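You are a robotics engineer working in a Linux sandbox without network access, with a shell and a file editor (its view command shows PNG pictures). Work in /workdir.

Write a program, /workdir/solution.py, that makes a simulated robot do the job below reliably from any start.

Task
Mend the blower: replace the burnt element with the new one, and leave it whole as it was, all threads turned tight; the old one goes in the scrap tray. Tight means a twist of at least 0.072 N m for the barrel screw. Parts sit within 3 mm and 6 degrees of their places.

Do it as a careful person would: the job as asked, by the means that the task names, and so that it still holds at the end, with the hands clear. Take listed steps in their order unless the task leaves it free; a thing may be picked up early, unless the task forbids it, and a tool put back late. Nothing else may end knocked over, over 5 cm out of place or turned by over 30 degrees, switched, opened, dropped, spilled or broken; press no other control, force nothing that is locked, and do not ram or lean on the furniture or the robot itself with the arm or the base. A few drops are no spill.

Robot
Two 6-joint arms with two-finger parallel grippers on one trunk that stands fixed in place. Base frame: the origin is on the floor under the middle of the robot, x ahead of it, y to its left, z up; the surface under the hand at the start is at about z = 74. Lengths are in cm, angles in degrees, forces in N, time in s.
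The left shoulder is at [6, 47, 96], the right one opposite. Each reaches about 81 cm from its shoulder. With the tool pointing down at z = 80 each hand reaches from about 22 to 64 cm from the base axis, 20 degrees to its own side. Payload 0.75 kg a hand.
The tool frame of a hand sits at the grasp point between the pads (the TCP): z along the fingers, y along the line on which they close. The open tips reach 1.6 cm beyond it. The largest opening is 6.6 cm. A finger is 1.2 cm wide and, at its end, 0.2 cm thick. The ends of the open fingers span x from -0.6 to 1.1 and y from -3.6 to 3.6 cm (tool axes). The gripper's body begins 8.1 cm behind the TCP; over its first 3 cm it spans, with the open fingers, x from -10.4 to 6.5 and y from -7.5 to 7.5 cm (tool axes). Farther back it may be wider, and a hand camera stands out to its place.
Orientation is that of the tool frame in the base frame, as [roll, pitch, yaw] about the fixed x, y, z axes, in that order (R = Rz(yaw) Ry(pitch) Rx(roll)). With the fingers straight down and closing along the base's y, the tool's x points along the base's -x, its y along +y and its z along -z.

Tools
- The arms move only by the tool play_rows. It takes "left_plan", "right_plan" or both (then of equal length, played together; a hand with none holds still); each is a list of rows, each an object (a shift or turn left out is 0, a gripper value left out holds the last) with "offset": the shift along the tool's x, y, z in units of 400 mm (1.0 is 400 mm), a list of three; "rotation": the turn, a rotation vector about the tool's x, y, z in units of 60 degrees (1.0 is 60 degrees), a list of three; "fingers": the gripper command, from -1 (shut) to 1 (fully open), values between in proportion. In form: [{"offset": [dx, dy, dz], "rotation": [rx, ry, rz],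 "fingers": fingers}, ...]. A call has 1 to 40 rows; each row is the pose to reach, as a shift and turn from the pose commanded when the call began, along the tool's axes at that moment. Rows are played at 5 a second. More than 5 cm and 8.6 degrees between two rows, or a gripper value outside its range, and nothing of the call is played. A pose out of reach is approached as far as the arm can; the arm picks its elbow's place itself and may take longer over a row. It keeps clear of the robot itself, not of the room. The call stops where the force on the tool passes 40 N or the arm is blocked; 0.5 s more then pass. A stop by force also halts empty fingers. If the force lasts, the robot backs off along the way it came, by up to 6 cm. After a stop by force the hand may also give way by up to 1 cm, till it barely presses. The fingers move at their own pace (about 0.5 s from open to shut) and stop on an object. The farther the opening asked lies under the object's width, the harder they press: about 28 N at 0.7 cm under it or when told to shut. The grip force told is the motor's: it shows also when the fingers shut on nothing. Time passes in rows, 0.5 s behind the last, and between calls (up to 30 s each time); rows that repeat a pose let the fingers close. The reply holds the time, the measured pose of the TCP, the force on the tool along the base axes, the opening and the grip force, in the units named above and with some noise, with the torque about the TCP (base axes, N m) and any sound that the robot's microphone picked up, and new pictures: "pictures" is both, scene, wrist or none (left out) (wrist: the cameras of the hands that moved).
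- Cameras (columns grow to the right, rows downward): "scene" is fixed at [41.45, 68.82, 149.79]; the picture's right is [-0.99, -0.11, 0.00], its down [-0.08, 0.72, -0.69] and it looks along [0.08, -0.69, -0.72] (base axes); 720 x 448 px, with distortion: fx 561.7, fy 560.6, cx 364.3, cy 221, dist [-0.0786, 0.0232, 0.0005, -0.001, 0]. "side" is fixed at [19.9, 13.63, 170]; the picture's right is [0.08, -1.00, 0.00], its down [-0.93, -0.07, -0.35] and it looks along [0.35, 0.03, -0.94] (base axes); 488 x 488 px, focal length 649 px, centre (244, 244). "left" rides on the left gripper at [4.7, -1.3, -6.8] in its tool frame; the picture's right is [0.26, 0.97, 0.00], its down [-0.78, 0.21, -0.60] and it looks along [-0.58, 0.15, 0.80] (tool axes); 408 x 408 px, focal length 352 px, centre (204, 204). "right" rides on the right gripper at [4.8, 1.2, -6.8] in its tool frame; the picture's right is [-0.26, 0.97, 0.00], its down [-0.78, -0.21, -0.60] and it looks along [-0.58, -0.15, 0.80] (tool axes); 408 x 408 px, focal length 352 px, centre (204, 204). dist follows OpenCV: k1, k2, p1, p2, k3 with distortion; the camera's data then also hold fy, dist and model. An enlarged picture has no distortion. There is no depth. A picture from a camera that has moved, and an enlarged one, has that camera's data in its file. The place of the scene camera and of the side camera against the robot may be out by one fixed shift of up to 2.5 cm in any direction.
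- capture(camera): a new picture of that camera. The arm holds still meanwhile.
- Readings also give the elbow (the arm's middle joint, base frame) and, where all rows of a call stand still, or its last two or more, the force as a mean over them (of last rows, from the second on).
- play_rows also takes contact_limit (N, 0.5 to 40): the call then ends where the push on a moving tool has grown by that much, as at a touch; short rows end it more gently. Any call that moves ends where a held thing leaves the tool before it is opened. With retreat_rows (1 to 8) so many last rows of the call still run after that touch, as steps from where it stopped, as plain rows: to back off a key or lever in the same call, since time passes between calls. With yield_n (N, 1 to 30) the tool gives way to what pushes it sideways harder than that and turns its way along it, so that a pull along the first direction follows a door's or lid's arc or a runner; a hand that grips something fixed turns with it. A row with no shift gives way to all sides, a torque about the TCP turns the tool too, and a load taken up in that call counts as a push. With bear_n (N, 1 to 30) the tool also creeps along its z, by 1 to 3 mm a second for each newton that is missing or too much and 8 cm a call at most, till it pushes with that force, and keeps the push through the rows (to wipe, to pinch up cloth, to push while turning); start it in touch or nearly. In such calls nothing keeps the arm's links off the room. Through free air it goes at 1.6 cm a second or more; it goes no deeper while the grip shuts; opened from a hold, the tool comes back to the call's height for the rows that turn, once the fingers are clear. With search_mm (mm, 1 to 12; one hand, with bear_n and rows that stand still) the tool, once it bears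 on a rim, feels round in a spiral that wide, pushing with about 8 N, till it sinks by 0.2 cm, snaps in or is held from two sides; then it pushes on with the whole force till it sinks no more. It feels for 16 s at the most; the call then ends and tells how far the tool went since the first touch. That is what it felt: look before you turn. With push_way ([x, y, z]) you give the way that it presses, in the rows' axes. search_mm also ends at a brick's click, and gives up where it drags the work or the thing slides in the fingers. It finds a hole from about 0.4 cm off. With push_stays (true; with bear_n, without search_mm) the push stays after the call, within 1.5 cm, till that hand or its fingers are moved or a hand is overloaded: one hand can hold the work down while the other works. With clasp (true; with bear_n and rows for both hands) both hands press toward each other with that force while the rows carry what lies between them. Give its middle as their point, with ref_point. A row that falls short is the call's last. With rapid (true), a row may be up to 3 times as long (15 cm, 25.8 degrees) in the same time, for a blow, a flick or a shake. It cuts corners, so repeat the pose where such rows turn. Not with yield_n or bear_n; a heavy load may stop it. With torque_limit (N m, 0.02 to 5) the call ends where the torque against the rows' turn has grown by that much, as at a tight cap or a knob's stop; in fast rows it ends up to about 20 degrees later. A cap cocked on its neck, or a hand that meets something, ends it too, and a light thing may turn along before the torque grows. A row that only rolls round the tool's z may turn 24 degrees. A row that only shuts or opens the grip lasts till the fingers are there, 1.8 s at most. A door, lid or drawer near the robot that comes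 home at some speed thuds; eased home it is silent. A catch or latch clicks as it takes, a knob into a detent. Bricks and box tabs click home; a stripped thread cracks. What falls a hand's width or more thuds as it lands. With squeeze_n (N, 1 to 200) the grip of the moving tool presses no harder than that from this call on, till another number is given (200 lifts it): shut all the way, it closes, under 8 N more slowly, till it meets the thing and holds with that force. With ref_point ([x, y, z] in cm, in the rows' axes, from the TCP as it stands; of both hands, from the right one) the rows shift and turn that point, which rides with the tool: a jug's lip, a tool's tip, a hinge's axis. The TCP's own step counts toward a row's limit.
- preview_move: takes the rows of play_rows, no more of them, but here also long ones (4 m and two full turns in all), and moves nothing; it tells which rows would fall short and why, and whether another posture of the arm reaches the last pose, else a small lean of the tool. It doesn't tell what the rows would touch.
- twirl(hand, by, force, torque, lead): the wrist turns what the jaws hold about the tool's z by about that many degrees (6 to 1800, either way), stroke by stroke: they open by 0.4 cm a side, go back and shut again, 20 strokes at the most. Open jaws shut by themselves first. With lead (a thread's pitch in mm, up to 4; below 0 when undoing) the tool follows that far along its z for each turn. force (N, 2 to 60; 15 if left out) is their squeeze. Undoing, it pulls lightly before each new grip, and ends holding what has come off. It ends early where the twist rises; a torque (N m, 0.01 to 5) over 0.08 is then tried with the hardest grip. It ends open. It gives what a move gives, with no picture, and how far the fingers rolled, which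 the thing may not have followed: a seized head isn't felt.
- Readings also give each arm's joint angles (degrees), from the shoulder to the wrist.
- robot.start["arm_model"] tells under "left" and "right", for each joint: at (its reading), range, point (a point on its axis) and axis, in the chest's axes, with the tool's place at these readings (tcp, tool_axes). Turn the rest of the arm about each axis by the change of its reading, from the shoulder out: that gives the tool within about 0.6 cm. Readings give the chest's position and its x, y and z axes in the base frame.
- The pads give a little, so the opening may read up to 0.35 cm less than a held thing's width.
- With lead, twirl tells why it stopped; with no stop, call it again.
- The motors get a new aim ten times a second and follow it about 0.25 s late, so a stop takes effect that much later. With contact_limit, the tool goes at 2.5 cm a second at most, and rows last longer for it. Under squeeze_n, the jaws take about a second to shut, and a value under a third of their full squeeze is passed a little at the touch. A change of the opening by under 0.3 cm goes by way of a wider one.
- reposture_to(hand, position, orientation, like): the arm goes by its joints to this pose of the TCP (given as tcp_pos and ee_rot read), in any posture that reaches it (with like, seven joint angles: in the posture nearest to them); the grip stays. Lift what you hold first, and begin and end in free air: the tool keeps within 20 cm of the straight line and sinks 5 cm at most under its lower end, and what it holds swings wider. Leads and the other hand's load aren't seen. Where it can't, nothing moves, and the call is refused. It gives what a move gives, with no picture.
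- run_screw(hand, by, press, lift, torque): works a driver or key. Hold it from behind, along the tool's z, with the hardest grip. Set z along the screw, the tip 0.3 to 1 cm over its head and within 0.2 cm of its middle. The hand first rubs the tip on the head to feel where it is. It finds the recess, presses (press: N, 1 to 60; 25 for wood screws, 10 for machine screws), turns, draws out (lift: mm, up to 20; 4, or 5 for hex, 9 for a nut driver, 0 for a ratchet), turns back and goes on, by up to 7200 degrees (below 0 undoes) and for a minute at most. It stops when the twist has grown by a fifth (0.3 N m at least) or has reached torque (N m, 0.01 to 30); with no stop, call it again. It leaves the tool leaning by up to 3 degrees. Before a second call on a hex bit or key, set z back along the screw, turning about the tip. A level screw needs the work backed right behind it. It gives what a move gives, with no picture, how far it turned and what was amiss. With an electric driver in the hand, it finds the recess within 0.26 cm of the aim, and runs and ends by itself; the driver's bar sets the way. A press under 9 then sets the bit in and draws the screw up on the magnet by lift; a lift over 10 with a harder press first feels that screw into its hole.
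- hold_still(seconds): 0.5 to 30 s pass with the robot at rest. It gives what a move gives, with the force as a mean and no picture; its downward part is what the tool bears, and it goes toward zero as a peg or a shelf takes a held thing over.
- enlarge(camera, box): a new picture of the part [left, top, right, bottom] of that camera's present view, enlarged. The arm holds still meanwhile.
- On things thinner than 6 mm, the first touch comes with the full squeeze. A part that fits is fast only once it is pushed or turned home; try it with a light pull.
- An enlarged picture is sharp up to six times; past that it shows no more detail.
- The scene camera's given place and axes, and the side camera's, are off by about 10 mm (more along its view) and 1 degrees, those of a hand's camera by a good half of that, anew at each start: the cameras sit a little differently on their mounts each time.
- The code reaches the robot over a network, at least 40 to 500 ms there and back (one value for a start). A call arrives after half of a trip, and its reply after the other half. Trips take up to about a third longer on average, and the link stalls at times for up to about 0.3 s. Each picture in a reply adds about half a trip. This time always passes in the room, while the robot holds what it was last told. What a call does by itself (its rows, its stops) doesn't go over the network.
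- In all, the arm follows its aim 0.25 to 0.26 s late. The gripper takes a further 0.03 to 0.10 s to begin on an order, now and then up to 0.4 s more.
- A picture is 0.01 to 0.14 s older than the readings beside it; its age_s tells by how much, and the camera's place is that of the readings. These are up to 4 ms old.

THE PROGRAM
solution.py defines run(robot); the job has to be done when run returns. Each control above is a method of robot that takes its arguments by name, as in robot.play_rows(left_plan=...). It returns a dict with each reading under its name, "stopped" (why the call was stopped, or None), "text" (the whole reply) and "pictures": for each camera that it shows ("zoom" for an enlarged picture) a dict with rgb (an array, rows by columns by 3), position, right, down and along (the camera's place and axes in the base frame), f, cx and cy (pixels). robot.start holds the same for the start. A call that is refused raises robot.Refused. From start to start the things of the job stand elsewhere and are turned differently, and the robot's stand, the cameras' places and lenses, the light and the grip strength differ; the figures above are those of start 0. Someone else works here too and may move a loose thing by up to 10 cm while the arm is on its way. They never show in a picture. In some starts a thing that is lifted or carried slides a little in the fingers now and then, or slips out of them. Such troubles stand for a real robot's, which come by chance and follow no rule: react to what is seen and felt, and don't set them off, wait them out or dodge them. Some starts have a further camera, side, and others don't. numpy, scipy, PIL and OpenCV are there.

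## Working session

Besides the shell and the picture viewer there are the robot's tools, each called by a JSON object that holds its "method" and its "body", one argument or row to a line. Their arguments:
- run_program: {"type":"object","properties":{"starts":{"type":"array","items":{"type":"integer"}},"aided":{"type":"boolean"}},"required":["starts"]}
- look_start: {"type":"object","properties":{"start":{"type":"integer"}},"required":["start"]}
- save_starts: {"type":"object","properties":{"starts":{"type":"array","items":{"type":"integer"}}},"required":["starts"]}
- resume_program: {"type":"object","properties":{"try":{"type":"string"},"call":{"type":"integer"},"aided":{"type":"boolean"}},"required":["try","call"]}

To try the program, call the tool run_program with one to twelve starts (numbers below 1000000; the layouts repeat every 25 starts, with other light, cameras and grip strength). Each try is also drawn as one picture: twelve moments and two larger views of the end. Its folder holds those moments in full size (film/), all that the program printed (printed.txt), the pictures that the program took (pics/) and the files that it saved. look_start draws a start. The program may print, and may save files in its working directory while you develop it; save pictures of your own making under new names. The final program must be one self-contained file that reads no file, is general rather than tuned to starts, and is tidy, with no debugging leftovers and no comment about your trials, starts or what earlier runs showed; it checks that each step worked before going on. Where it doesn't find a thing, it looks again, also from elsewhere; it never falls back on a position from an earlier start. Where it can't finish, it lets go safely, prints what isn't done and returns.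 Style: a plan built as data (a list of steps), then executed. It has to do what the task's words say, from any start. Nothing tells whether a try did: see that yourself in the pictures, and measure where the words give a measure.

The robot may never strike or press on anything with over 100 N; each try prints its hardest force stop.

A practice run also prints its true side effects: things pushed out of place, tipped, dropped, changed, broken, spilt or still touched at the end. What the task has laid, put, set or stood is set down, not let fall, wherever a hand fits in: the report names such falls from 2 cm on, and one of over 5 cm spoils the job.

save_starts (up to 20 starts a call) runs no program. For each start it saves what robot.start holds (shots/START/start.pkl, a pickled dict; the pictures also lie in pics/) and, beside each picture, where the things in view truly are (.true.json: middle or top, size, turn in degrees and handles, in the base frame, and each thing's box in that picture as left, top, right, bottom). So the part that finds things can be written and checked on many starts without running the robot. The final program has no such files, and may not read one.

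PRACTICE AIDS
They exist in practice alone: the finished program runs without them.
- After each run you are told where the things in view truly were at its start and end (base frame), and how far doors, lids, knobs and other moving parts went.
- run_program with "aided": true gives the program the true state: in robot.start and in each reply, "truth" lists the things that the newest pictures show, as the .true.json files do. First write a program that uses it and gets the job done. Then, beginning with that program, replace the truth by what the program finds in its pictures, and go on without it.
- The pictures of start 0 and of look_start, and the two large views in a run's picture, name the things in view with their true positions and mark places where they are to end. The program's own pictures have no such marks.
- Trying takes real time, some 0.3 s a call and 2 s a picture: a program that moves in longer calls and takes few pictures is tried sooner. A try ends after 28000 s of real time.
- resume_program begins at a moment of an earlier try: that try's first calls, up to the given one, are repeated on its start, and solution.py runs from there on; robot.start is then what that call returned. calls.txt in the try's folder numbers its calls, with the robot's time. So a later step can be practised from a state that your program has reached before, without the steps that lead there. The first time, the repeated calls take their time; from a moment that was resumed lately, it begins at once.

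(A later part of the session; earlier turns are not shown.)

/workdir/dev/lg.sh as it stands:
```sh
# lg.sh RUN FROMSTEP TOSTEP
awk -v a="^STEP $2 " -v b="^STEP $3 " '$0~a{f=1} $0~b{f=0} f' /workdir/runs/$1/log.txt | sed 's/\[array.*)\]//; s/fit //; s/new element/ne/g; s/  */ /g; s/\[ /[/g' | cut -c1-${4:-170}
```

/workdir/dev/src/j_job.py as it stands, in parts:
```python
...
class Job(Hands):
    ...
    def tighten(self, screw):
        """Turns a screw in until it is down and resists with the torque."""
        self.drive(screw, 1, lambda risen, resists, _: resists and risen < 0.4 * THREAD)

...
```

```bash
cd /workdir; for a in "133 9 10" "139 18 19" "146 18 20" "138 18 20"; do set -- $a; echo "== $1"; sh dev/lg.sh 080_start$1 $2 $3 230 | sed 's/ tip \[[^]]*\] d \[[^]]*\]//; s/blo[0-9]* boa[0-9]* //; s/ q7 [-0-9]*//' | head -62; done
```

```text
== 133
STEP 9 undo 0 call 118 t 163.4 real 192
 > 118 pick_lying driver
 grip right [10.9 1. 0. 0. 4. 1.6] depth 1.09 lean 2 leeway 0.50 at [-11.52 -24.07 1.3 ] -90 cpu 1.1
 shut 129 right driver gap [2.59] h 10.91 off [-0. 0.01 0.47] axis [-1. 0. -0.]
 > 131 hand_over driver
 shut 150 left driver gap [2.27] h 12.84 off [-0.22 0.04 -0. ] axis [0. 0. -1.]
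 sight 157 [-0.15 -0.05 12.91] d [-0.01 -0.01 0.02] roll -100 gap 2.27 [0.92, 1.0]
TOUCH [-0.03 -0.04 0.03]
 stroke 177 n 9 0 -1 False M 0.0 pre [0.03 0.06 0.73] at [-0.02 -0.09 0.73] bar96 [84.4]
 sight 183 [-0.11 -0.05 12.95] d [0.04 -0.01 0.02] roll -100 gap 2.27 [0.93, 0.98]
TOUCH [0.05 -0.06 -0.03]
 stroke 205 n 10 0 -1 False M -0.02 pre [0.09 -0. 0.77] at [0.01 -0.15 0.8 ] bar97 [84.4]
 sight 211 [-0.12 -0.05 12.94] d [-0.02 -0. 0.03] roll -100 gap 2.27 [0.92, 1.0]
TOUCH [0.02 0.06 -0. ]
 stroke 233 n 9 0 -1 False M -0.02 pre [0.16 -0.09 0.76] sat [0.12 -0.21 0.77] at [0.08 -0.04 0.76] bar96 [84.4]
 stroke 246 n 11 0 -1 False M 0.01 pre [0.02 0.26 0.54] at [-0.08 0.09 0.53] bar97 [84.4]
 sight 253 [-0.21 -0.08 12.96] d [0.07 -0.05 0.03] roll -100 gap 2.27 [0.89, 1.0]
TOUCH [0.05 0.04 -0.05]
 stroke 275 n 11 0 -1 False M 0.01 pre [0.01 0.14 0.7 ] sat [-0.06 0.03 0.73] at [-0.05 0.01 0.73] bar97 [84.4]
 stroke 287 n 10 0 -1 False M -0.02 pre [0.06 0.2 0.66] sat [-0.06 0.11 0.67] at [-0.04 0.02 0.67] bar96 [84.5]
at [0.22 -0.16 0.9 ] bar90 [84.5]
 stroke 303 n 13 0 -1 False M -0.05 pre [0.25 0.04 0.7 ] sat [0.16 -0.09 0.72] at [0.1 -0.02 0.72] bar95 [84.6]
at [0.04 0.19 0.71] bar90 [84.6]
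 stroke 324 n 19 0 -1 False M 0.01 pre [0.01 0.07 0.73] sat [-0.07 -0.07 0.73] at [-0.05 -0.01 0.73] bar96 [84.6]
 stroke 334 n 7 0 -1 False M -0.02 pre [0.11 0.21 0.81] sat [0.02 0.1 0.83] at [0.01 0.02 0.83] bar95 [84.7]
 stroke 348 n 11 0 -1 False M -0.01 pre [0.07 0.07 0.87] sat [0.01 -0.04 0.86] at [0.01 -0.01 0.86] bar95 [84.7]
 stroke 359 n 9 0 -1 False M 0.01 pre [0.17 0.09 0.95] sat [0.08 0. 0.96] at [0.05 0. 0.96] bar94 [84.8]
 stroke 368 n 7 0 -1 False M -0.02 pre [0.15 0.08 0.97] sat [0.07 -0. 0.98] at [0.04 0. 0.98] bar94 [84.9]
at [0.18 -0.08 1.32] bar89 [84.9]
 stroke 391 n 20 0 -1 False M 0.02 pre [0.02 0.13 1.01] sat [-0.06 0.04 1.03] at [-0.04 0.01 1.03] bar96 [84.9]
== 139
STEP 18 tighten 0 call 780 t 956.8 real 1453
 > 780 pick_lying driver
 grip right [10.9 1. 0. 0. 4. 1.6] depth 1.14 lean 3 leeway 0.50 at [-11.39 -24.04 1.25] -91 cpu 1.8
 shut 792 right driver gap [2.57] h 10.95 off [0. 0.01 0.43] axis [-1. -0.01 0. ]
 > 794 hand_over driver
 shut 813 left driver gap [2.24] h 12.90 off [-0. 0.05 -0. ] axis [-0. -0. -1.]
 sight 821 [0.03 0.04 13. ] d [0. -0.03 0. ] roll -100 gap 2.24 [0.94, 0.97]
TOUCH [0.24 -0.1 -0.04]
 stroke 841 n 9 0 1 False M 0.0 pre [0.06 -0.1 0.93] sat [0.06 -0.02 0.92] at [0.02 -0.02 0.91] bar100 [84.8]
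 stroke 849 n 6 0 1 False M -0.04 pre [0.1 -0.06 0.9 ] sat [0.11 0.01 0.89] at [0.02 0. 0.88] bar100 [84.7]
 stroke 860 n 8 0 1 False M -0.07 pre [-0.09 -0.2 0.82] sat [-0.07 -0.13 0.8 ] at [-0.01 -0.08 0.8 ] bar99 [84.7]
at [0.09 -0.3 0.83] bar94 [84.7]
at [0.11 -0.37 1.09] bar94 [84.7]
 stroke 878 n 16 0 1 False M 0.02 pre [0.55 0.57 0.06] at [0.65 0.66 0.01] bar99 [84.7]
 sight 885 [0.13 -0.02 12.97] d [0.17 -0.02 0.03] roll -99 gap 2.24 [0.96, 0.93]
TOUCH [0.1 -0.16 -0.06]
at [0.1 -0.18 0.78] bar86 [84.7]
at [0.1 -0.16 0.79] bar86 [84.7]
 stroke 910 n 16 0 1 False M -0.01 pre [0.15 -0.04 0.74] sat [0.19 0.01 0.78] at [0.04 0. 0.78] bar97 [84.6]
at [0.08 -0.34 1.04] bar91 [84.6]
 stroke 926 n 14 0 1 False M 0.04 pre [0.1 -0.33 0.42] at [0.14 -0.27 0.43] bar98 [84.6]
 sight 933 [-0.71 0.06 13.03] d [-0.71 0.09 0.11] roll -99 gap 2.24 [0.9, 0.95]
 > 933 hand_over driver
 shut 951 right driver gap [2.55] h 10.82 off [-0. -0.03 0.35] axis [-1. -0. -0.]
 > 957 hand_over driver
 shut 971 left driver gap [2.26] h 12.84 off [-0.01 -0.02 -0. ] axis [0. 0. -1.]
 sight 979 [-0.07 0.03 12.87] d [0. -0.01 0.01] roll -99 gap 2.26 [0.94, 0.95]
TOUCH [0.05 -0.09 -0.08]
 stroke 999 n 9 0 1 False M -0.02 pre [-0. -0.11 0.61] sat [0.01 -0.07 0.64] at [0.01 -0.06 0.65] bar98 [84.5, 84.9]
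 stroke 1010 n 9 0 1 False M -0.04 pre [0.04 -0.11 0.56] sat [0.05 -0.04 0.58] at [0.01 -0.03 0.58] bar99 [84.5, 84.9]
 stroke 1021 n 8 0 1 False M 0.01 pre [-0.01 -0.11 0.51] sat [0.02 -0.06 0.53] at [0.01 -0.04 0.53] bar96 [84.4, 84.9]
at [0.24 -0.1 0.79] bar89 [84.4, 84.9]
 ! call 1040 stopped in row 11 (left hand): the torque grew by the amount asked; the commanded pose is 
 ! call 1041 stopped in row 4 (left hand): the torque grew by the amount asked; the commanded pose is n
 stroke 1041 n 18 0 1 True M 0.03 pre [0.2 -0.06 0.51] sat [0.1 0.03 0.52] at [0.04 0.04 0.52] bar94 [84.4, 84.9]
== 146
STEP 18 tighten 0 call 763 t 1001.1 real 1537
 > 763 pick_lying driver
 grip right [10.9 1. 0. 0. 4. 1.6] depth 1.15 lean 3 leeway 0.50 at [-11.39 -23.87 1.24] -90 cpu 1.4
 shut 775 right driver gap [2.56] h 10.91 off [0. -0. 0.43] axis [-1. 0. 0.]
 > 777 hand_over driver
 shut 799 left driver gap [2.23] h 12.92 off [-0.04 -0.03 0. ] axis [-0. -0. -1.]
 sight 809 [0.02 0. 12.96] d [-0.01 -0.02 0. ] roll -100 gap 2.23 [0.97, 0.93]
TOUCH [0.12 -0.28 -0.06]
at [0.14 -0.2 1.29] bar97 [84.9, 84.9]
 stroke 833 n 14 0 1 False M 0.06 pre [0.08 -0.11 0.96] sat [0.1 -0.06 0.93] at [0.03 -0.06 0.93] bar98 [84.8, 84.9]
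 stroke 848 n 12 0 1 False M 0.0 pre [0.06 -0.12 0.92] sat [0.06 -0.06 0.88] at [0.02 -0.05 0.88] bar99 [84.8, 84.9]
at [0.09 -0.3 1.34] bar98 [84.7, 84.9]
 stroke 862 n 12 0 1 False M 0.01 pre [0.21 0.87 0.23] at [0.3 0.97 0.15] bar92 [84.8, 84.9]
 sight 869 [-0.69 0.03 13.14] d [-0.61 0.06 0.23] roll -99 gap 2.23 [0.95, 0.99]
 > 869 hand_over driver
 shut 885 right driver gap [2.56] h 10.82 off [-0. -0.07 0.39] axis [-1. 0. -0.]
 > 891 hand_over driver
 shut 914 left driver gap [2.25] h 12.88 off [-0.09 -0.07 -0. ] axis [-0. 0. -1.]
 sight 921 [0.01 0.11 12.92] d [-0. -0.03 -0.02] roll -100 gap 2.25 [0.94, 0.95]
TOUCH [0.08 -0.14 -0.11]
 stroke 939 n 9 0 1 False M -0.02 pre [-0.01 -0.23 0.78] sat [0.04 -0.2 0.8 ] at [0.03 -0.16 0.8 ] bar97 [84.7]
at [0.12 0.05 1.03] bar85 [84.7]
at [0.22 -0.07 1.06] bar85 [84.7]
 stroke 959 n 18 0 1 False M -0.02 pre [0.06 -0.24 0.73] sat [0.07 -0.19 0.73] at [0.03 -0.14 0.74] bar98 [84.6]
 stroke 969 n 8 0 1 False M 0.02 pre [0.01 -0.2 0.67] sat [0.05 -0.14 0.68] at [0.02 -0.09 0.68] bar98 [84.6]
 stroke 980 n 8 0 1 False M 0.01 pre [0. -0.15 0.62] sat [0.03 -0.1 0.62] at [0.01 -0.07 0.62] bar96 [84.5]
at [0.15 -0.06 0.89] bar87 [84.5]
 stroke 1000 n 18 0 1 False M 0.01 pre [-0.02 -0.14 0.56] sat [0. -0.09 0.56] at [0.01 -0.05 0.56] bar99 [84.5]
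at [0.17 -0.14 0.84] bar88 [84.5]
 stroke 1015 n 13 0 1 False M 0.08 pre [-0. -0.09 0.51] sat [0.05 -0.05 0.5 ] at [0.02 -0.04 0.5 ] bar97 [84.4]
at [0.21 -0.19 0.79] bar88 [84.4]
 ! call 1037 stopped in row 3 (left hand): the torque grew by the amount asked; the commanded pose is n
 ! call 1038 stopped in row 3 (left hand): the torque grew by the amount asked; the commanded pose is n
 stroke 1038 n 21 0 1 True M 0.01 pre [0.14 0.01 0.53] sat [0.09 0.04 0.54] at [0.04 -0. 0.54] bar89 [84.4]
STEP 19 tighten 1 call 1041 t 1337.8 real 2034
 sight 1044 [-0. -0.08 12.9 ] d [-0. 0.02 0.06] roll -100 gap 2.25 [0.95, 0.95]
TOUCH [0.08 -0.05 -0.03]
at [0.2 -0.23 1.54] bar98 [84.4, 84.9]
 stroke 1070 n 16 1 1 False M 0.01 pre [0.91 0.67 0.71] at [0.98 0.76 0.72] bar99 [84.4, 84.9]
 sight 1079 [-0.62 -0.02 13.18] d [-0.62 0.06 0.32] roll -99 gap 2.23 [0.94, 0.94]
 > 1079 hand_over driver
 at tighten:326 > drive:313 > bring_bit:247 > fetch:392 > hand_over:347 > close_in:59 > look:342 call 1084
Setback in 'tighten 1': the right camera does not show the driver
STEP - recover call 1084 t 1392.5 real 2111
 > 1089 check_blower
STEP 19 tighten 1 call 1091 t 1404.3 real 2125
 > 1091 hand_over driver
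 at tighten:326 > drive:293 > bring_bit:247 > fetch:392 > hand_over:347 > close_in:59 > look:342 call 1096
Setback in 'tighten 1': the right camera does not show the driver
STEP - recover call 1096 t 1413.7 real 2138
 > 1101 check_blower
STEP 19 tighten 1 call 1103 t 1425.8 real 2154
 > 1103 hand_over driver
 at tighten:326 > drive:293 > bring_bit:247 > fetch:392 > hand_over:347 > close_in:59 > look:342 call 1108
Setback in 'tighten 1': the right camera does not show the driver
STEP - recover call 1108 t 1435.7 real 2169
 > 1113 check_blower
STEP 19 tighten 1 call 1115 t 1447.5 real 2183
 > 1115 hand_over driver
 at tighten:326 > drive:293 > bring_bit:247 > fetch:392 > hand_over:347 > close_in:59 > look:342 call 1120
Setback in 'tighten 1': the right camera does not show the driver
STEP - recover call 1120 t 1458.0 real 2198
== 138
STEP 18 tighten 0 call 923 t 1115.7 real 1649
 > 923 pick_lying driver
 grip right [10.9 1. 0. 0. 4. 1.6] depth 1.08 lean 3 leeway 0.50 at [-11.32 -24.01 1.25] -91 cpu 1.4
 shut 935 right driver gap [2.56] h 10.94 off [0. -0.04 0.41] axis [-1. -0. 0.]
 > 937 hand_over driver
 shut 957 left driver gap [2.24] h 12.88 off [-0.05 -0.02 0. ] axis [-0. 0. -1.]
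 sight 967 [-0.11 -0. 13.02] d [-0. 0.02 0.06] roll -79 gap 2.24 [0.95, 1.0]
TOUCH [0.18 -0.02 0.02]
at [0.09 -0.24 1.29] bar95 [84.9, 84.9]
 stroke 995 n 17 0 1 False M 0.05 pre [-0.4 -0.27 0.93] at [-0.22 -0.3 0.92] bar100 [84.8, 84.9]
 sight 1002 [-0.57 0.05 13.22] d [-0.47 0.06 0.19] roll -79 gap 2.22 [0.93, 1.0]
 > 1002 hand_over driver
 shut 1019 right driver gap [2.56] h 11.02 off [0. -0. 0.39] axis [-1. 0. 0.]
 > 1024 hand_over driver
 shut 1039 left driver gap [2.24] h 13.03 off [0.03 -0.01 0. ] axis [0.01 -0.01 -1. ]
 sight 1048 [0.18 0.13 13.01] d [0.2 -0.05 0.01] roll -81 gap 2.24 [0.9, 1.0]
TOUCH [-0.04 0. -0.01]
 stroke 1070 n 9 0 1 False M -0.01 pre [-0.11 -0.18 0.88] sat [-0.03 -0.15 0.89] at [0.01 -0.1 0.89] bar100 [84.8, 84.9]
at [0.2 0. 1.2] bar93 [84.8, 84.9]
 stroke 1089 n 17 0 1 False M 0.01 pre [-0.04 -0.16 0.87] sat [-0.01 -0.15 0.82] at [0.02 -0.09 0.82] bar100 [84.7, 84.9]
at [0.06 0.09 1.12] bar94 [84.7, 84.9]
 stroke 1105 n 14 0 1 False M 0.03 pre [0. -0.15 0.8 ] sat [0.05 -0.11 0.76] at [0.03 -0.07 0.77] bar100 [84.6, 84.9]
 stroke 1116 n 9 0 1 False M 0.03 pre [-0. -0.07 0.73] sat [0.04 -0.06 0.71] at [0.02 -0.04 0.71] bar99 [84.6, 84.9]
 stroke 1127 n 9 0 1 False M 0.04 pre [-0.07 -0.07 0.7 ] sat [0.02 -0.02 0.66] at [0.01 -0.01 0.66] bar97 [84.5, 84.9]
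 stroke 1138 n 8 0 1 False M 0.05 pre [-0.05 -0.04 0.61] sat [0.01 -0.01 0.57] at [0. -0.01 0.57] bar98 [84.5, 84.9]
 stroke 1153 n 13 0 1 False M 0.02 pre [-0.03 -0.05 0.57] sat [0.05 -0.04 0.56] at [0.01 -0.03 0.57] bar97 [84.4, 84.9]
 ! call 1166 stopped in row 7 (left hand): the torque grew by the amount asked; the commanded pose is n
 ! call 1167 stopped in row 4 (left hand): the torque grew by the amount asked; the commanded pose is n
 stroke 1167 n 12 0 1 True M -0.03 pre [0. -0.18 0.56] sat [-0.08 -0.11 0.58] at [-0. -0.04 0.57] bar99 [84.4, 84.9]
STEP 19 tighten 1 call 1170 t 1414.0 real 2085
 sight 1173 [0.14 0.05 13. ] d [0.03 0.06 0.01] roll -80 gap 2.24 [0.94, 0.96]
TOUCH [0.08 -0.11 0.01]
 stroke 1197 n 11 1 1 False M 0.0 pre [-0.06 -0.18 0.95] sat [0.01 -0.14 0.97] at [0.02 -0.1 0.98] bar95 [84.4, 84.8]
 stroke 1207 n 8 1 1 False M 0.02 pre [-0.03 -0.17 0.92] sat [0.03 -0.12 0.92] at [0.02 -0.08 0.92] bar96 [84.4, 84.8]
 stroke 1216 n 7 1 1 False M -0.01 pre [-0.02 -0.11 0.86] sat [-0.01 -0.08 0.87] at [0.01 -0.05 0.88] bar96 [84.4, 84.7]
at [0.07 -0.18 0.9 ] bar90 [84.4, 84.7]
 stroke 1236 n 18 1 1 False M -0.02 pre [0.01 -0.11 0.81] sat [0.04 -0.06 0.83] at [0.01 -0.04 0.83] bar98 [84.4, 84.7]
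 stroke 1246 n 8 1 1 False M 0.03 pre [-0.03 -0.06 0.76] sat [0.03 -0.01 0.79] at [0.01 -0.01 0.79] bar99 [84.4, 84.6]
 stroke 1256 n 8 1 1 False M 0.02 pre [-0.02 -0.07 0.71] sat [0.05 -0.03 0.72] at [0.01 -0.02 0.72] bar98 [84.4, 84.5]
at [-0.06 -0.19 0.25] bar84 [84.4, 84.5]
 stroke 1274 n 15 1 1 False M -0.01 pre [-1.22 -0.3 0.22] at [-1.22 -0.19 0.26] bar97 [84.4, 84.5]
 sight 1282 [-0.15 -0.02 13.25] d [-0.25 0.07 0.25] roll -77 gap 2.24 [0.97, 1.0]
TOUCH [0.03 -0.05 -0.06]
 stroke 1305 n 10 1 1 False M -0.05 pre [-0.12 -0.13 0.62] sat [-0.06 -0.11 0.63] at [-0. -0.08 0.64] bar98 [84.4, 84.5]
 stroke 1314 n 7 1 1 False M 0.05 pre [-0.01 -0.17 0.56] sat [0. -0.09 0.58] at [0.01 -0.06 0.59] bar96 [84.4, 84.5]
 stroke 1325 n 9 1 1 False M 0.08 pre [-0.01 -0.11 0.52] sat [0.02 -0.05 0.54] at [0.01 -0.03 0.54] bar98 [84.4, 84.4]
at [0.16 -0.16 0.77] bar90 [84.4, 84.4]
 ! call 1339 stopped in row 4 (left hand): the torque grew by the amount asked; the commanded pose is n
 ! call 1340 stopped in row 3 (left hand): the torque grew by the amount asked; the commanded pose is n
 stroke 1340 n 13 1 1 True M 0.0 pre [0.08 -0.2 0.51] sat [0.01 -0.16 0.5 ] at [0.03 -0.05 0.5 ] bar87 [84.4, 84.4]
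```

```bash
cd /workdir; grep -h "stroke .* 1 True" runs/0{75,79,80}*/log.txt | sed 's/.* n [0-9]* //; s/ tip \[[^]]*\] d \[[^]]*\]//; s/blo.*bar[0-9]* //; s/pre \[[^]]*\]//; s/sat \[[^]]*\]/sat/' | grep "^. 1 True" | cut -c1-100
```

```text
0 1 True M -0.03 q7 72  sat at [-0.01  0.01  0.47] fit [84.4, 84.9]
1 1 True M 0.03 q7 100  sat at [ 0.04 -0.02  0.51] fit [84.4, 84.4]
0 1 True M -0.07 q7 -83  at [-0.05  0.03  0.54] fit [84.4]
0 1 True M -0.05 q7 80  sat at [ 0.02 -0.    0.49] fit [84.9, 84.4]
1 1 True M -0.02 q7 27  sat at [-0.01  0.01  0.42] fit [84.4, 84.4]
0 1 True M -0.01 q7 87  sat at [ 0.01 -0.02  0.52] fit [84.4, 84.9]
1 1 True M 0.0 q7 78  sat at [ 0.02 -0.07  0.53] fit [84.4, 84.4]
0 1 True M -0.01 q7 97  sat at [ 0.01 -0.01  0.64] fit [84.4]
0 1 True M 0.01 q7 -67  sat at [-0.01  0.01  0.53] fit [84.4]
1 1 True M -0.01 q7 69  sat at [ 0.01 -0.01  0.52] fit [84.4, 84.4]
0 1 True M -0.04 q7 61  sat at [0.   0.01 0.57] fit [84.4]
1 1 True M -0.03 q7 81  sat at [ 0.03 -0.03  0.52] fit [84.4, 84.4]
0 1 True M -0.03 q7 107  sat at [-0.    0.02  0.53] fit [84.4]
1 1 True M -0.03 q7 85  sat at [0.   0.01 0.49] fit [84.4, 84.4]
0 1 True M -0.03 q7 13  sat at [-0.08 -0.02  0.54] fit [84.4, 84.9]
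1 1 True M 0.03 q7 -97  sat at [-0.07 -0.    0.48] fit [84.4, 84.4]
0 1 True M -0.01 q7 78  sat at [ 0.02 -0.01  0.5 ] fit [84.4]
1 1 True M -0.03 q7 84  sat at [ 0.04 -0.05  0.46] fit [84.4, 84.4]
0 1 True M 0.0 q7 97  sat at [ 0.08 -0.04  0.55] fit [84.4, 84.9]
1 1 True M -0.02 q7 85  sat at [ 0.04 -0.05  0.5 ] fit [84.4, 84.4]
0 1 True M -0.04 q7 -66  sat at [-0.07  0.    0.49] fit [84.4]
1 1 True M -0.01 q7 81  sat at [ 0.   -0.03  0.52] fit [84.4, 84.4]
0 1 True M -0.02 q7 102  sat at [-0.02  0.    0.56] fit [84.4]
1 1 True M -0.01 q7 91  sat at [ 0.02 -0.02  0.5 ] fit [84.4, 84.4]
0 1 True M 0.03 q7 50  sat at [-0.   -0.1   0.55] fit [84.4]
1 1 True M 0.05 q7 -44  sat at [-0.05  0.02  0.53] fit [84.4, 84.4]
0 1 True M -0.02 q7 1  sat at [ 0.01 -0.04  0.5 ] fit [84.4]
1 1 True M 0.02 q7 103  sat at [-0.   -0.01  0.47] fit [84.4, 84.4]
0 1 True M 0.01 q7 64  sat at [ 0.02 -0.    0.54] fit [84.4]
1 1 True M -0.02 q7 39  sat at [ 0.02 -0.05  0.51] fit [84.4, 84.4]
0 1 True M -0.01 q7 -1  sat at [-0.02 -0.02  0.59] fit [84.4]
1 1 True M 0.01 q7 78  sat at [ 0.04 -0.07  0.47] fit [84.4, 84.4]
0 1 True M -0.02 q7 36  sat at [-0.03 -0.05  0.6 ] fit [84.4, 84.9]
1 1 True M 0.02 q7 92  sat at [-0.02 -0.03  0.49] fit [84.4, 84.4]
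0 1 True M 0.03 q7 60  sat at [ 0.02 -0.05  0.5 ] fit [84.4]
1 1 True M 0.01 q7 83  sat at [ 0.03 -0.04  0.51] fit [84.4, 84.4]
0 1 True M -0.02 q7 92  sat at [-0.01 -0.01  0.53] fit [84.4]
1 1 True M -0.04 q7 -95  sat at [-0.05  0.01  0.59] fit [84.4, 84.4]
0 1 True M 0.0 q7 95  sat at [-0.    0.    0.58] fit [84.4]
1 1 True M -0.03 q7 18  sat at [ 0.03 -0.03  0.56] fit [84.4, 84.4]
0 1 True M 0.03 q7 67  sat at [ 0.02 -0.02  0.53] fit [84.4]
1 1 True M -0.01 q7 29  sat at [-0.   -0.04  0.53] fit [84.4, 84.4]
0 1 True M -0.03 q7 64  sat at [-0.   -0.04  0.57] fit [84.4, 84.9]
1 1 True M 0.0 q7 93  sat at [ 0.03 -0.05  0.5 ] fit [84.4, 84.4]
0 1 True M 0.03 q7 7  sat at [0.04 0.04 0.52] fit [84.4, 84.9]
1 1 True M 0.0 q7 91  sat at [ 0.   -0.    0.53] fit [84.4, 84.4]
0 1 True M -0.03 q7 82  sat at [-0.02 -0.02  0.58] fit [84.4]
1 1 True M -0.03 q7 -88  sat at [-0.02  0.01  0.54] fit [84.4, 84.4]
0 1 True M 0.0 q7 95  sat at [ 0.02 -0.03  0.53] fit [84.4, 84.9]
1 1 True M -0.02 q7 -86  sat at [-0.01  0.    0.49] fit [84.4, 84.4]
0 1 True M 0.02 q7 95  sat at [-0.02  0.03  0.55] fit [84.4]
1 1 True M -0.02 q7 82  sat at [-0.02  0.03  0.54] fit [84.4, 84.4]
0 1 True M 0.01 q7 103  sat at [ 0.04 -0.    0.54] fit [84.4]
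1 1 True M 0.01 q7 91  sat at [ 0.02 -0.01  0.54] fit [84.4, 84.4]
```

```bash
cd /workdir; sed -i 's/resists and risen < 0.4 \* THREAD/resists and risen < 0.3 * THREAD/' dev/src/j_job.py; grep -h "Setback" runs/0{7,8}*/log.txt | sed 's/[-0-9. ]*\]//' | sort | uniq -c | sort -rn | head -60; grep "held thing left\|thud\|clatter" runs/0{6,7,8}*/log.txt | cut -c1-140
```

```text
     14 Setback in 'put back driver': the right camera does not show the driver
     14 Setback in 'learn mount left': the left camera does not show its fingers clearly
     10 Setback in 'put away left': the right camera does not show the driver
      7 Setback in 'undo 0': the driver does not show in the jaws
      7 Setback in 'scrap burnt element': there is no place to lay the burnt element
      7 Setback in 'put on new element': the new element is not where it was
      7 Setback in 'put on guard': the guard is not where it was
      7 Setback in 'put away right': the right arm cannot reach [
      6 Setback in 'put on nozzle': the nozzle is not where it was
      6 Setback in 'put on new element': the new element does not show its pins
      6 Setback in 'put on new element': the new element does not go on
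      5 Setback in 'tighten 1': the right camera does not show the driver
      5 Setback in 'put on new element': the right arm stopped in row 1 (right hand): the force on the tool passed its limit at 40 N (the readings are from after the stop); the commanded pose is now the measured one
      4 Setback in 'tighten 1': screw 2 does not come to its end
      4 Setback in 'clear hands': there is no free way for the left hand
      3 Setback in 'put on new element': the new element does not show in the jaws
      3 Setback in 'put away left': the right camera does not show the new element
      2 Setback in 'put on new element': the left arm stopped in row 1 (left hand): the force on the tool passed its limit at 46 N (the readings are from after the stop); the commanded pose is now the measured one
      1 Setback in 'undo 0': the right arm stopped in row 3 (right hand): the held thing left the tool; the commanded pose is now the measured one
      1 Setback in 'tighten 0': the right arm stopped in row 8 (right hand): the held thing left the tool; the commanded pose is now the measured one
      1 Setback in 'tighten 0': the left camera does not show the driver
      1 Setback in 'take off barrel': the barrel does not come off
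      1 Setback in 'put on nozzle': the nozzle is not to be seen
      1 Setback in 'put on new element': there is no free way for the left hand
      1 Setback in 'put on new element': the right arm stopped in row 1 (right hand): the force on the tool passed its limit at 49 N (the readings are from after the stop); the commanded pose is now the measured one
      1 Setback in 'put on new element': the right arm stopped in row 1 (right hand): the force on the tool passed its limit at 43 N (the readings are from after the stop); the commanded pose is now the measured one
      1 Setback in 'put on new element': the left arm stopped in row 1 (left hand): the force on the tool passed its limit at 43 N (the readings are from after the stop); the commanded pose is now the measured one
      1 Setback in 'put on barrel': the left arm stopped in row 2 (left hand): the held thing left the tool; the commanded pose is now the measured one
      1 Setback in 'put on barrel': the barrel does not go home
      1 Setback in 'put back driver': the driver has left the jaws
runs/069_start53/log.txt:      ~ call 1423 ['heard: thud, thud, thud']
runs/069_start53/log.txt:      ~ call 1424 ['heard: thud']
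runs/069_start70/log.txt:      ~ call 1467 ['heard: thud']
runs/075_start77/log.txt:      ! call 918 stopped in row 2 (left hand): the held thing left the tool; the commanded pose is now the 
runs/075_start77/log.txt:Setback in 'put on barrel': the left arm stopped in row 2 (left hand): the held thing left the tool; the commanded 
runs/075_start86/log.txt:      ! call 1297 stopped in row 8 (right hand): the held thing left the tool; the commanded pose is now the
runs/075_start86/log.txt:Setback in 'tighten 0': the right arm stopped in row 8 (right hand): the held thing left the tool; the commanded po
runs/079_start119/log.txt:      ! call 490 stopped in row 4 (right hand): the held thing left the tool; the commanded pose is now the
runs/079_start124/log.txt:      ! call 118 stopped in row 3 (right hand): the held thing left the tool; the commanded pose is now the
runs/079_start124/log.txt:Setback in 'undo 0': the right arm stopped in row 3 (right hand): the held thing left the tool; the commanded pose
runs/080_start137/log.txt:      ! call 832 stopped in row 6 (left hand): the held thing left the tool; the commanded pose is now the 
```

```bash
cd /workdir; ls; ls dev/src; wc -l dev/src/*; cat dev/cfg.json; cat dev/build.sh; cat solution.py; ls runs | tail -15
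```

```text
dev
pics
runs
shots
solution.py
start0
a_motion.py
b_arm.py
c_shapes.py
d_models.py
e_vision.py
f_world.py
g_room.py
h_look.py
i_hands.py
j_job.py
   211 dev/src/a_motion.py
   220 dev/src/b_arm.py
   119 dev/src/c_shapes.py
   128 dev/src/d_models.py
   188 dev/src/e_vision.py
   270 dev/src/f_world.py
    85 dev/src/g_room.py
   227 dev/src/h_look.py
   398 dev/src/i_hands.py
   444 dev/src/j_job.py
  2290 total
{"verb":1,"cap":4000}
cat /workdir/dev/src/[a-y]_*.py > /workdir/solution.py
exec(open('/workdir/dev/S.py').read()); exec(open('/workdir/dev/dbg.py').read()); exec(open('/workdir/dev/drive.py').read())
079_start119
079_start123
079_start124
080_start126
080_start131
080_start133
080_start134
080_start135
080_start137
080_start138
080_start139
080_start141
080_start143
080_start145
080_start146
```

```bash
cd /workdir; cat dev/src/a_motion.py dev/src/b_arm.py
```

```text
"""Mends the hand blower: strips it, swaps the burnt element and builds it up again.

Lengths are in cm and angles in degrees. Poses are (position, rotation matrix) in the base frame.
"""
import collections
import functools
import itertools

import cv2
import numpy as np
from scipy.spatial import cKDTree
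from scipy.spatial.transform import Rotation

UPRIGHT = X, Y, Z = np.eye(3)
ORIGIN = np.zeros(3)


class Trouble(Exception):
    """A step did not work. It may name steps that have to be done before it is tried again."""

    def __init__(self, what, first=()):
        super().__init__(what)
        self.first = first


# ---------------------------------------------------------------- geometry

def vec(*values):
    return np.array(values, float)


def norm(v):
    return float(np.linalg.norm(v))


def unit(v):
    v = np.asarray(v, float)
    return v / np.maximum(np.linalg.norm(v, axis=-1, keepdims=True), 1e-9)


def turn(rotvec):
    """The matrix of a rotation vector."""
    return cv2.Rodrigues(np.radians(np.asarray(rotvec, float)))[0]


def rotvec(R):
    return Rotation.from_matrix(R).as_rotvec(degrees=True)


def orthonormal(R):
    u, _, v = np.linalg.svd(np.asarray(R, float))
    return u @ v


def frame(z, x):
    """Axes with this z, and an x as near to the given one as can be."""
    z = unit(z)
    x = unit(x - z * np.dot(x, z))
    return np.array([x, np.cross(z, x), z]).T


def swing(a, b):
    """The smallest rotation that takes direction a to direction b."""
    a, b = unit(a), unit(b)
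    axis = np.cross(a, b)
    return turn(unit(axis) * np.degrees(np.arctan2(norm(axis), a @ b)))


def angle_between(a, b):
    return float(np.degrees(np.arccos(np.clip(unit(a) @ unit(b), -1, 1))))


def along(line, way):
    """That direction of a line which is nearer to the given way."""
    return line if line @ way >= 0 else -line


def heading(angle):
    return vec(np.cos(np.radians(angle)), np.sin(np.radians(angle)), 0)


def bearing(v):
    return float(np.degrees(np.arctan2(v[1], v[0])))


def wrap(angle, period=360):
    return (angle + period / 2) % period - period / 2


def downward(camera_side):
    """Fingers straight down, with the hand camera toward this bearing."""
    return frame(-Z, heading(camera_side))


# ---------------------------------------------------------------- arms

# What is learnt of an arm: its joints' zero offsets, their flex under weight,
# the place of the camera on the hand, and a local shift and turn of the hand.
OFFSETS, FLEX, MOUNT, LOCAL = (slice(k, k + 6) for k in (0, 6, 12, 18))
ARM_ERRORS = 24


class Link:
    """Passes calls on to the robot, and keeps the newest readings and what was heard."""

    def __init__(self, robot):
        self.robot = robot
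        self.readings = robot.start
        self.sounds = []

    def call(self, name, **arguments):
        try:
            reply = getattr(self.robot, name)(**arguments)
        except self.robot.Refused as refusal:
            raise Trouble(f"a call was refused: {refusal}") from refusal
        if "left_tcp_pos" in reply:
            self.readings = reply
        self.sounds += [line for line in reply["text"].splitlines() if line.startswith("heard")]
        return reply

    def heard(self, sound):
        return any(sound in line for line in self.sounds)


class Chain:
    """Kinematics of the six joints of an arm."""

    JOINTS = [0, 1, 3, 4, 5, 6]

    def __init__(self, start, side):
        model = start["arm_model"][side]
        chest = np.array(start["chest position"], float).round(0)
        self.home = np.array(model["at"])[self.JOINTS]
        self.limits = np.array(model["range"])[self.JOINTS]
        self.points = np.array(model["point"])[self.JOINTS] + chest
        self.axes = unit(np.array(model["axis"])[self.JOINTS])
        self.tcp = np.array(model["tcp"]) + chest
        self.tool_axes = orthonormal(np.array(model["tool_axes"]).T)
        self.shoulder, elbow, wrist = self.points[[1, 2, 4]]
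        self.wrist = self.tool_axes.T @ (wrist - self.tcp)
        self.lengths = norm(elbow - self.shoulder), norm(wrist - elbow)
        self.zeros = np.zeros(6)
        self.zeros[:3] = self.home[:3] - vec(self.axes[0, 2] * bearing(wrist - self.shoulder),
                                             0, angle_between(elbow - self.shoulder, wrist - elbow))
        self.zeros[1] -= np.degrees(np.arctan2((elbow - self.shoulder) @ heading(bearing(wrist - self.shoulder)),
                                               (elbow - self.shoulder)[2]))

    def links(self, q):
        """The tool's pose, and a point on and the direction of each joint's axis."""
        R, t, points, axes = np.eye(3), np.zeros(3), [], []
        for point, axis, angle in zip(self.points, self.axes, q - self.home):
            points.append(R @ point + t)
            axes.append(R @ axis)
            step = turn(axis * angle)
            t = t + R @ (point - step @ point)
            R = R @ step
        return R @ self.tcp + t, R @ self.tool_axes, np.array(points), np.array(axes)

    def forward(self, q):
        return self.links(q)[:2]

    def jacobian(self, q):
        p, _, points, axes = self.links(q)
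        return np.vstack([np.radians(np.cross(axes, p - points).T), axes.T])

    def solve(self, p, R, near=None):
        """Joint angles for a pose, elbow up; None if it is out of reach.

        Of the two wrist postures it takes the one nearer to the given angles, else the unflipped.
        """
        wrist = p + R @ self.wrist - self.shoulder
        reach = norm(wrist)
        upper, fore = self.lengths
        if not 20 < reach < upper + fore - 0.02:
            return None
        bend = np.degrees(np.arccos((reach ** 2 - upper ** 2 - fore ** 2) / (2 * upper * fore)))
        lift = np.degrees(np.arctan2(wrist[2], np.hypot(*wrist[:2]))
                          + np.arcsin(fore * np.sin(np.radians(bend)) / reach))
        q = vec(self.axes[0, 2] * bearing(wrist), 90 - lift, bend, 0, 0, 0) + self.zeros
        _, plain, _, axes = self.links(q)
        basis = frame(axes[3], np.cross(axes[4], axes[3]))
        M = basis.T @ R @ plain.T @ basis
        first, pitch = np.degrees([np.arctan2(M[1, 2], M[0, 2]), np.arccos(np.clip(M[2, 2], -1, 1))])
        last = np.degrees(np.arctan2(M[2, 1], -M[2, 0])) * np.sign(axes[5] @ axes[3])
        postures = [vec(first, pitch, last), vec(wrap(first + 180), -pitch, wrap(last + 180))]
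        if near is None:
            q[3:] = min(postures, key=lambda w: abs(w[0]))
        else:
            postures = [near[3:] + wrap(w - near[3:]) for w in postures]
            q[3:] = min(postures, key=lambda w: norm(w - near[3:]))
        return self.polish(p, R, q)

    def polish(self, p, R, q, damping=1e-5):
        for _ in range(2):
            at, axes = self.forward(q)
            J = self.jacobian(q)
            q = q + np.linalg.solve(J.T @ J + damping * np.eye(6),
                                    J.T @ np.r_[p - at, rotvec(R @ axes.T)])
        return q

    def allows(self, q, margin=3):
        return q is not None and bool(np.all(q > self.limits[:, 0] + margin)
                                      and np.all(q < self.limits[:, 1] - margin))

    def gravity(self, q):
        """The weight that each joint bears, as a lever arm of the hand's weight."""
        p, R, points, axes = self.links(q)
        masses = [(1, 1.2, (points[1] + points[2]) / 2), (2, 1.0, (points[2] + points[4]) / 2),
                  (5, 1.0, p + R @ vec(-1.5, 0, -12))]
        return np.array([sum(mass * axes[j] @ np.cross(at - points[j], -Z)
                             for last, mass, at in masses if j <= last) for j in range(6)])


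class Arm:
    """One arm, moved in true poses: its readings are corrected by what its camera has seen.

    The joints trail their command by the sag under gravity and by a band of friction.
    The arm tracks that lead and adds it to what it commands.
    """

    SAG = vec(0, -0.013, -0.0104, -0.01, -0.012, 0)
    FRICTION = vec(0.15, 0.27, 0.2, 0.12, 0.15, 0.14)
    FRICTION_UNDER_LOAD = vec(0, 0.0056, 0.0025, 0, 0.003, 0)
    OPENING = 6.6

    def __init__(self, link, side):
        self.link, self.side = link, side
        self.chain = Chain(link.robot.start, side)
        self.play_state = np.zeros(6)
        self.errors = np.zeros(ARM_ERRORS)

    def read(self, name):
        return self.link.readings[f"{self.side}_{name}"]

    @property
    def gap(self):
        return self.read("finger_gap")

    @property
    def q(self):
        """The joint angles as read, refined with the pose as read."""
        coarse = np.array(self.read("joint angles"))[Chain.JOINTS]
        p, R = self.chain.forward(coarse)
        axes = Rotation.from_euler("xyz", self.read("ee_rot"), degrees=True).as_matrix()
        weight = vec(5, 5, 5, 1, 1, 1)
        J = self.chain.jacobian(coarse) * weight[:, None]
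        miss = np.r_[self.read("tcp_pos") - p, rotvec(axes @ R.T)] * weight
        return coarse + np.linalg.solve(J.T @ J + np.eye(6), J.T @ miss)

    def pose_at(self, q, errors=None):
        errors = self.errors if errors is None else errors
        p, R = self.chain.forward(q + errors[OFFSETS] + errors[FLEX] * self.chain.gravity(q))
        return p + errors[LOCAL][:3], turn(errors[LOCAL][3:]) @ R

    def pose(self):
        return self.pose_at(self.q)

    def point(self, in_tool):
        p, R = self.pose()
        return p + R @ in_tool

    def joints_for(self, p, R, near=None):
        """The readings at which the tool truly has this pose; None if it cannot."""
        errors = self.errors
        q = self.chain.solve(p - errors[LOCAL][:3], turn(-errors[LOCAL][3:]) @ R, near)
        if q is None:
            return None
        q = q - errors[OFFSETS] - errors[FLEX] * self.chain.gravity(q)
        return q if self.chain.allows(q) and q[2] > 14 else None

    def reach(self, p, R, near=None):
        q = self.joints_for(p, R, near)
        if q is None:
            raise Trouble(f"the {self.side} arm cannot reach {np.round(p, 1)}")
        return q

    def leaned(self, p, R, about):
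        """The axes nearest to R with which a point of the tool reaches p.

        The wrist has to stay within reach of the shoulder, and of the elbow at its lowest.
        """
        chain, offsets = self.chain, self.errors[OFFSETS]
        (upper, fore), outward = chain.lengths, p + R @ (chain.wrist - about) - chain.shoulder
        lowest = chain.limits[1, 1] - 4.2 + offsets[1] - chain.zeros[1]
        bounds = [(chain.shoulder, (upper + fore) * np.cos(np.radians(19 + offsets[2]) / 2) - 0.12)]
        if angle_between(outward, Z) > lowest:
            bounds.append((chain.shoulder + upper * turn(unit(np.cross(Z, outward)) * lowest) @ Z, fore))
        for centre, most in bounds:
            lever, back = R @ (chain.wrist - about), centre - p
            cosine = (back @ back + lever @ lever - most ** 2) / (2 * norm(back) * norm(lever))
            spare = np.degrees(np.arccos(np.clip(cosine, -1, 1))) - angle_between(lever, back)
            R = turn(unit(np.cross(lever, back)) * max(-spare, 0)) @ R
        return R

    def lead(self, q):
        """The middle and the half width of the band in which the command may lie at rest."""
        weight = self.chain.gravity(q)
        return self.SAG * weight, self.FRICTION + self.FRICTION_UNDER_LOAD * np.abs(weight)

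    def command(self, q, play_state):
        sag, band = self.lead(q)
        return q + sag + band * play_state

    def note_halt(self):
        """Where a call ends early, the command is set back to where the arm is."""
        sag, band = self.lead(self.q)
        self.play_state = np.clip(-sag / band, -1.2, 1.2)

    def send(self, rows, **options):
        """Plays rows, and returns whether they ended on the torque; any other stop is a trouble."""
        stop = self.link.call("play_rows", **{f"{self.side}_plan": rows}, **options)["stopped"]
        if stop:
            self.note_halt()
            if "torque grew" not in stop:
                raise Trouble(f"the {self.side} arm {stop}")
        return bool(stop)

    def play(self, path, free=True):
        """Plays one call along these joint angles, and returns whether the arm got to their end.

        Not free: the tool may lean on something.
        """
        start = self.q
        origin, axes = last = self.chain.forward(self.command(start, self.play_state))
        state = np.zeros(6) if free else self.play_state
        anchor, rows = start, []
        for q in path:
            moves = np.abs(q - anchor) > 0.03
            way = np.sign(q - anchor)
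            state = np.where(moves & (state * way < 1), way, state)
            anchor = np.where(moves, q, anchor)
            p, R = self.chain.forward(self.command(q, state))
            spin = rotvec(last[1].T @ R)
            parts = int(np.ceil(max(norm(p - last[0]) / 4.8, norm(spin) / 8.3, 1e-6)))
            for share in np.arange(1, parts + 1) / parts:
                rows.append({"offset": (axes.T @ (last[0] + (p - last[0]) * share - origin) / 40).tolist(),
                             "rotation": (rotvec(axes.T @ last[1] @ turn(spin * share)) / 60).tolist()})
            last = p, R
        self.send(rows)
        end = self.q
        (p, R), (at, axes) = self.chain.forward(path[-1]), self.chain.forward(end)
        if norm(p - at) > 3 or norm(rotvec(R @ axes.T)) > 8:
            self.note_halt()
            return False
        self.play_state = state + (path[-1] - end) / self.lead(end)[1]
        if free:
            driven = (np.abs(end - start) > 0.08) | (np.ptp(path, axis=0) > 1)
            likely = np.where(driven, np.where(state, state, np.sign(end - start)), np.clip(self.play_state, -1, 1))
            self.play_state += (0.4 if len(path) == 1 else 0.7) * (likely - self.play_state)
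        return True

    def follow(self, path):
        """Plays a path of any length."""
        return all(self.play(list(part)) for part in np.array_split(np.array(path), int(np.ceil(len(path) / 22))))

    def through(self, poses, about):
        """The joint angles with which a point of the tool passes through these poses."""
        path = [self.q]
        for p, R in poses:
            R = self.leaned(p, R, about)
            path.append(self.reach(p - R @ about, R, path[-1]))
        return path[1:]

    def move(self, p, R, about=ORIGIN, step=3.0):
        """Takes a point of the tool straight to p."""
        at, axes = self.pose()
        at, spin = at + axes @ about, rotvec(R @ axes.T)
        count = int(np.ceil(max(norm(p - at) / step, norm(spin) / 6.5, 1e-6)))
        poses = [(at + (p - at) * share, turn(spin * share) @ axes) for share in np.arange(1, count + 1) / count]
        if not self.follow(self.through(poses, about)):
            raise Trouble(f"the {self.side} arm falls short")

    def sweep(self, target):
        """Goes to these joint angles, all joints together. If the arm stalls, as with a straight wrist, it goes on."""
        for _ in range(4):
            q = self.q
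            probes = [self.chain.forward(q + (target - q) * share) for share in np.linspace(0, 1, 13)]
            pace = max(max(norm(a[0] - b[0]) / 3.4, norm(rotvec(a[1].T @ b[1])) / 6.5)
                       for a, b in zip(probes, probes[1:]))
            count = int(np.ceil(12 * pace + 1e-6))
            if self.follow([q + (target - q) * k / count for k in range(1, count + 1)]):
                return
        raise Trouble(f"the {self.side} arm falls short")

    def nudge(self, p, R, about=ORIGIN, free=True):
        """One small step that puts a point of the tool at p, with as few joints as it takes."""
        q = self.q
        at, axes = self.pose_at(q)
        R, lever = self.leaned(p, R, about), axes @ about
        J = self.chain.jacobian(q)
        J[:3] += np.radians(np.cross(J[3:].T, lever).T)
        weight = vec(1, 1, 0.5, 0.06, 0.06, 0.06)
        miss = np.r_[p - at - lever, rotvec(R @ axes.T)] * weight
        J = J * weight[:, None]
        used = np.ones(6, bool)
        while True:
            step = np.zeros(6)
            step[used] = np.linalg.solve(J[:, used].T @ J[:, used] + 4e-4 * np.eye(used.sum()), J[:, used].T @ miss)
            slight = np.where(used, np.abs(step) * np.maximum(np.linalg.norm(J, axis=0), 0.2), np.inf)
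            if slight.min() > 0.045 or used.sum() == 1:
                break
            used[slight.argmin()] = False
        self.play([q + step], free)

    def push(self, by):
        """Sends the tool this much beyond where it is, whatever holds it; returns how far it went."""
        p, R = self.pose()
        self.nudge(p + by, R, free=False)
        return (self.pose()[0] - p) @ unit(by)

    def settle(self, p, R, about=ORIGIN, within=0.08, tries=8):
        """Brings a point of the tool to p, within this distance sideways."""
        R = self.leaned(p, R, about)
        for _ in range(tries):
            at, axes = self.pose()
            miss = p - at - axes @ about
            if norm(miss[:2]) < within and abs(miss[2]) < 0.12 + within and norm(rotvec(R @ axes.T)) < 1.2:
                break
            self.nudge(p, R, about)

    def go(self, p, R, about=ORIGIN, within=0.15, step=3.0):
        self.move(p, R, about, step)
        self.settle(p, R, about, within)

    def roll(self, by, step=22, **options):
        """Turns the last joint alone; positive is clockwise, seen from behind the hand."""
        count = int(np.ceil(abs(by) / step + 1e-6))
        return self.send([{"rotation": [0, 0, by * k / count / 60]} for k in range(1, count + 1)], **options)

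    def set_fingers(self, opening, rows=2, **options):
        self.send([{"fingers": 2 * min(opening / self.OPENING, 1) - 1}] * rows, **options)
```

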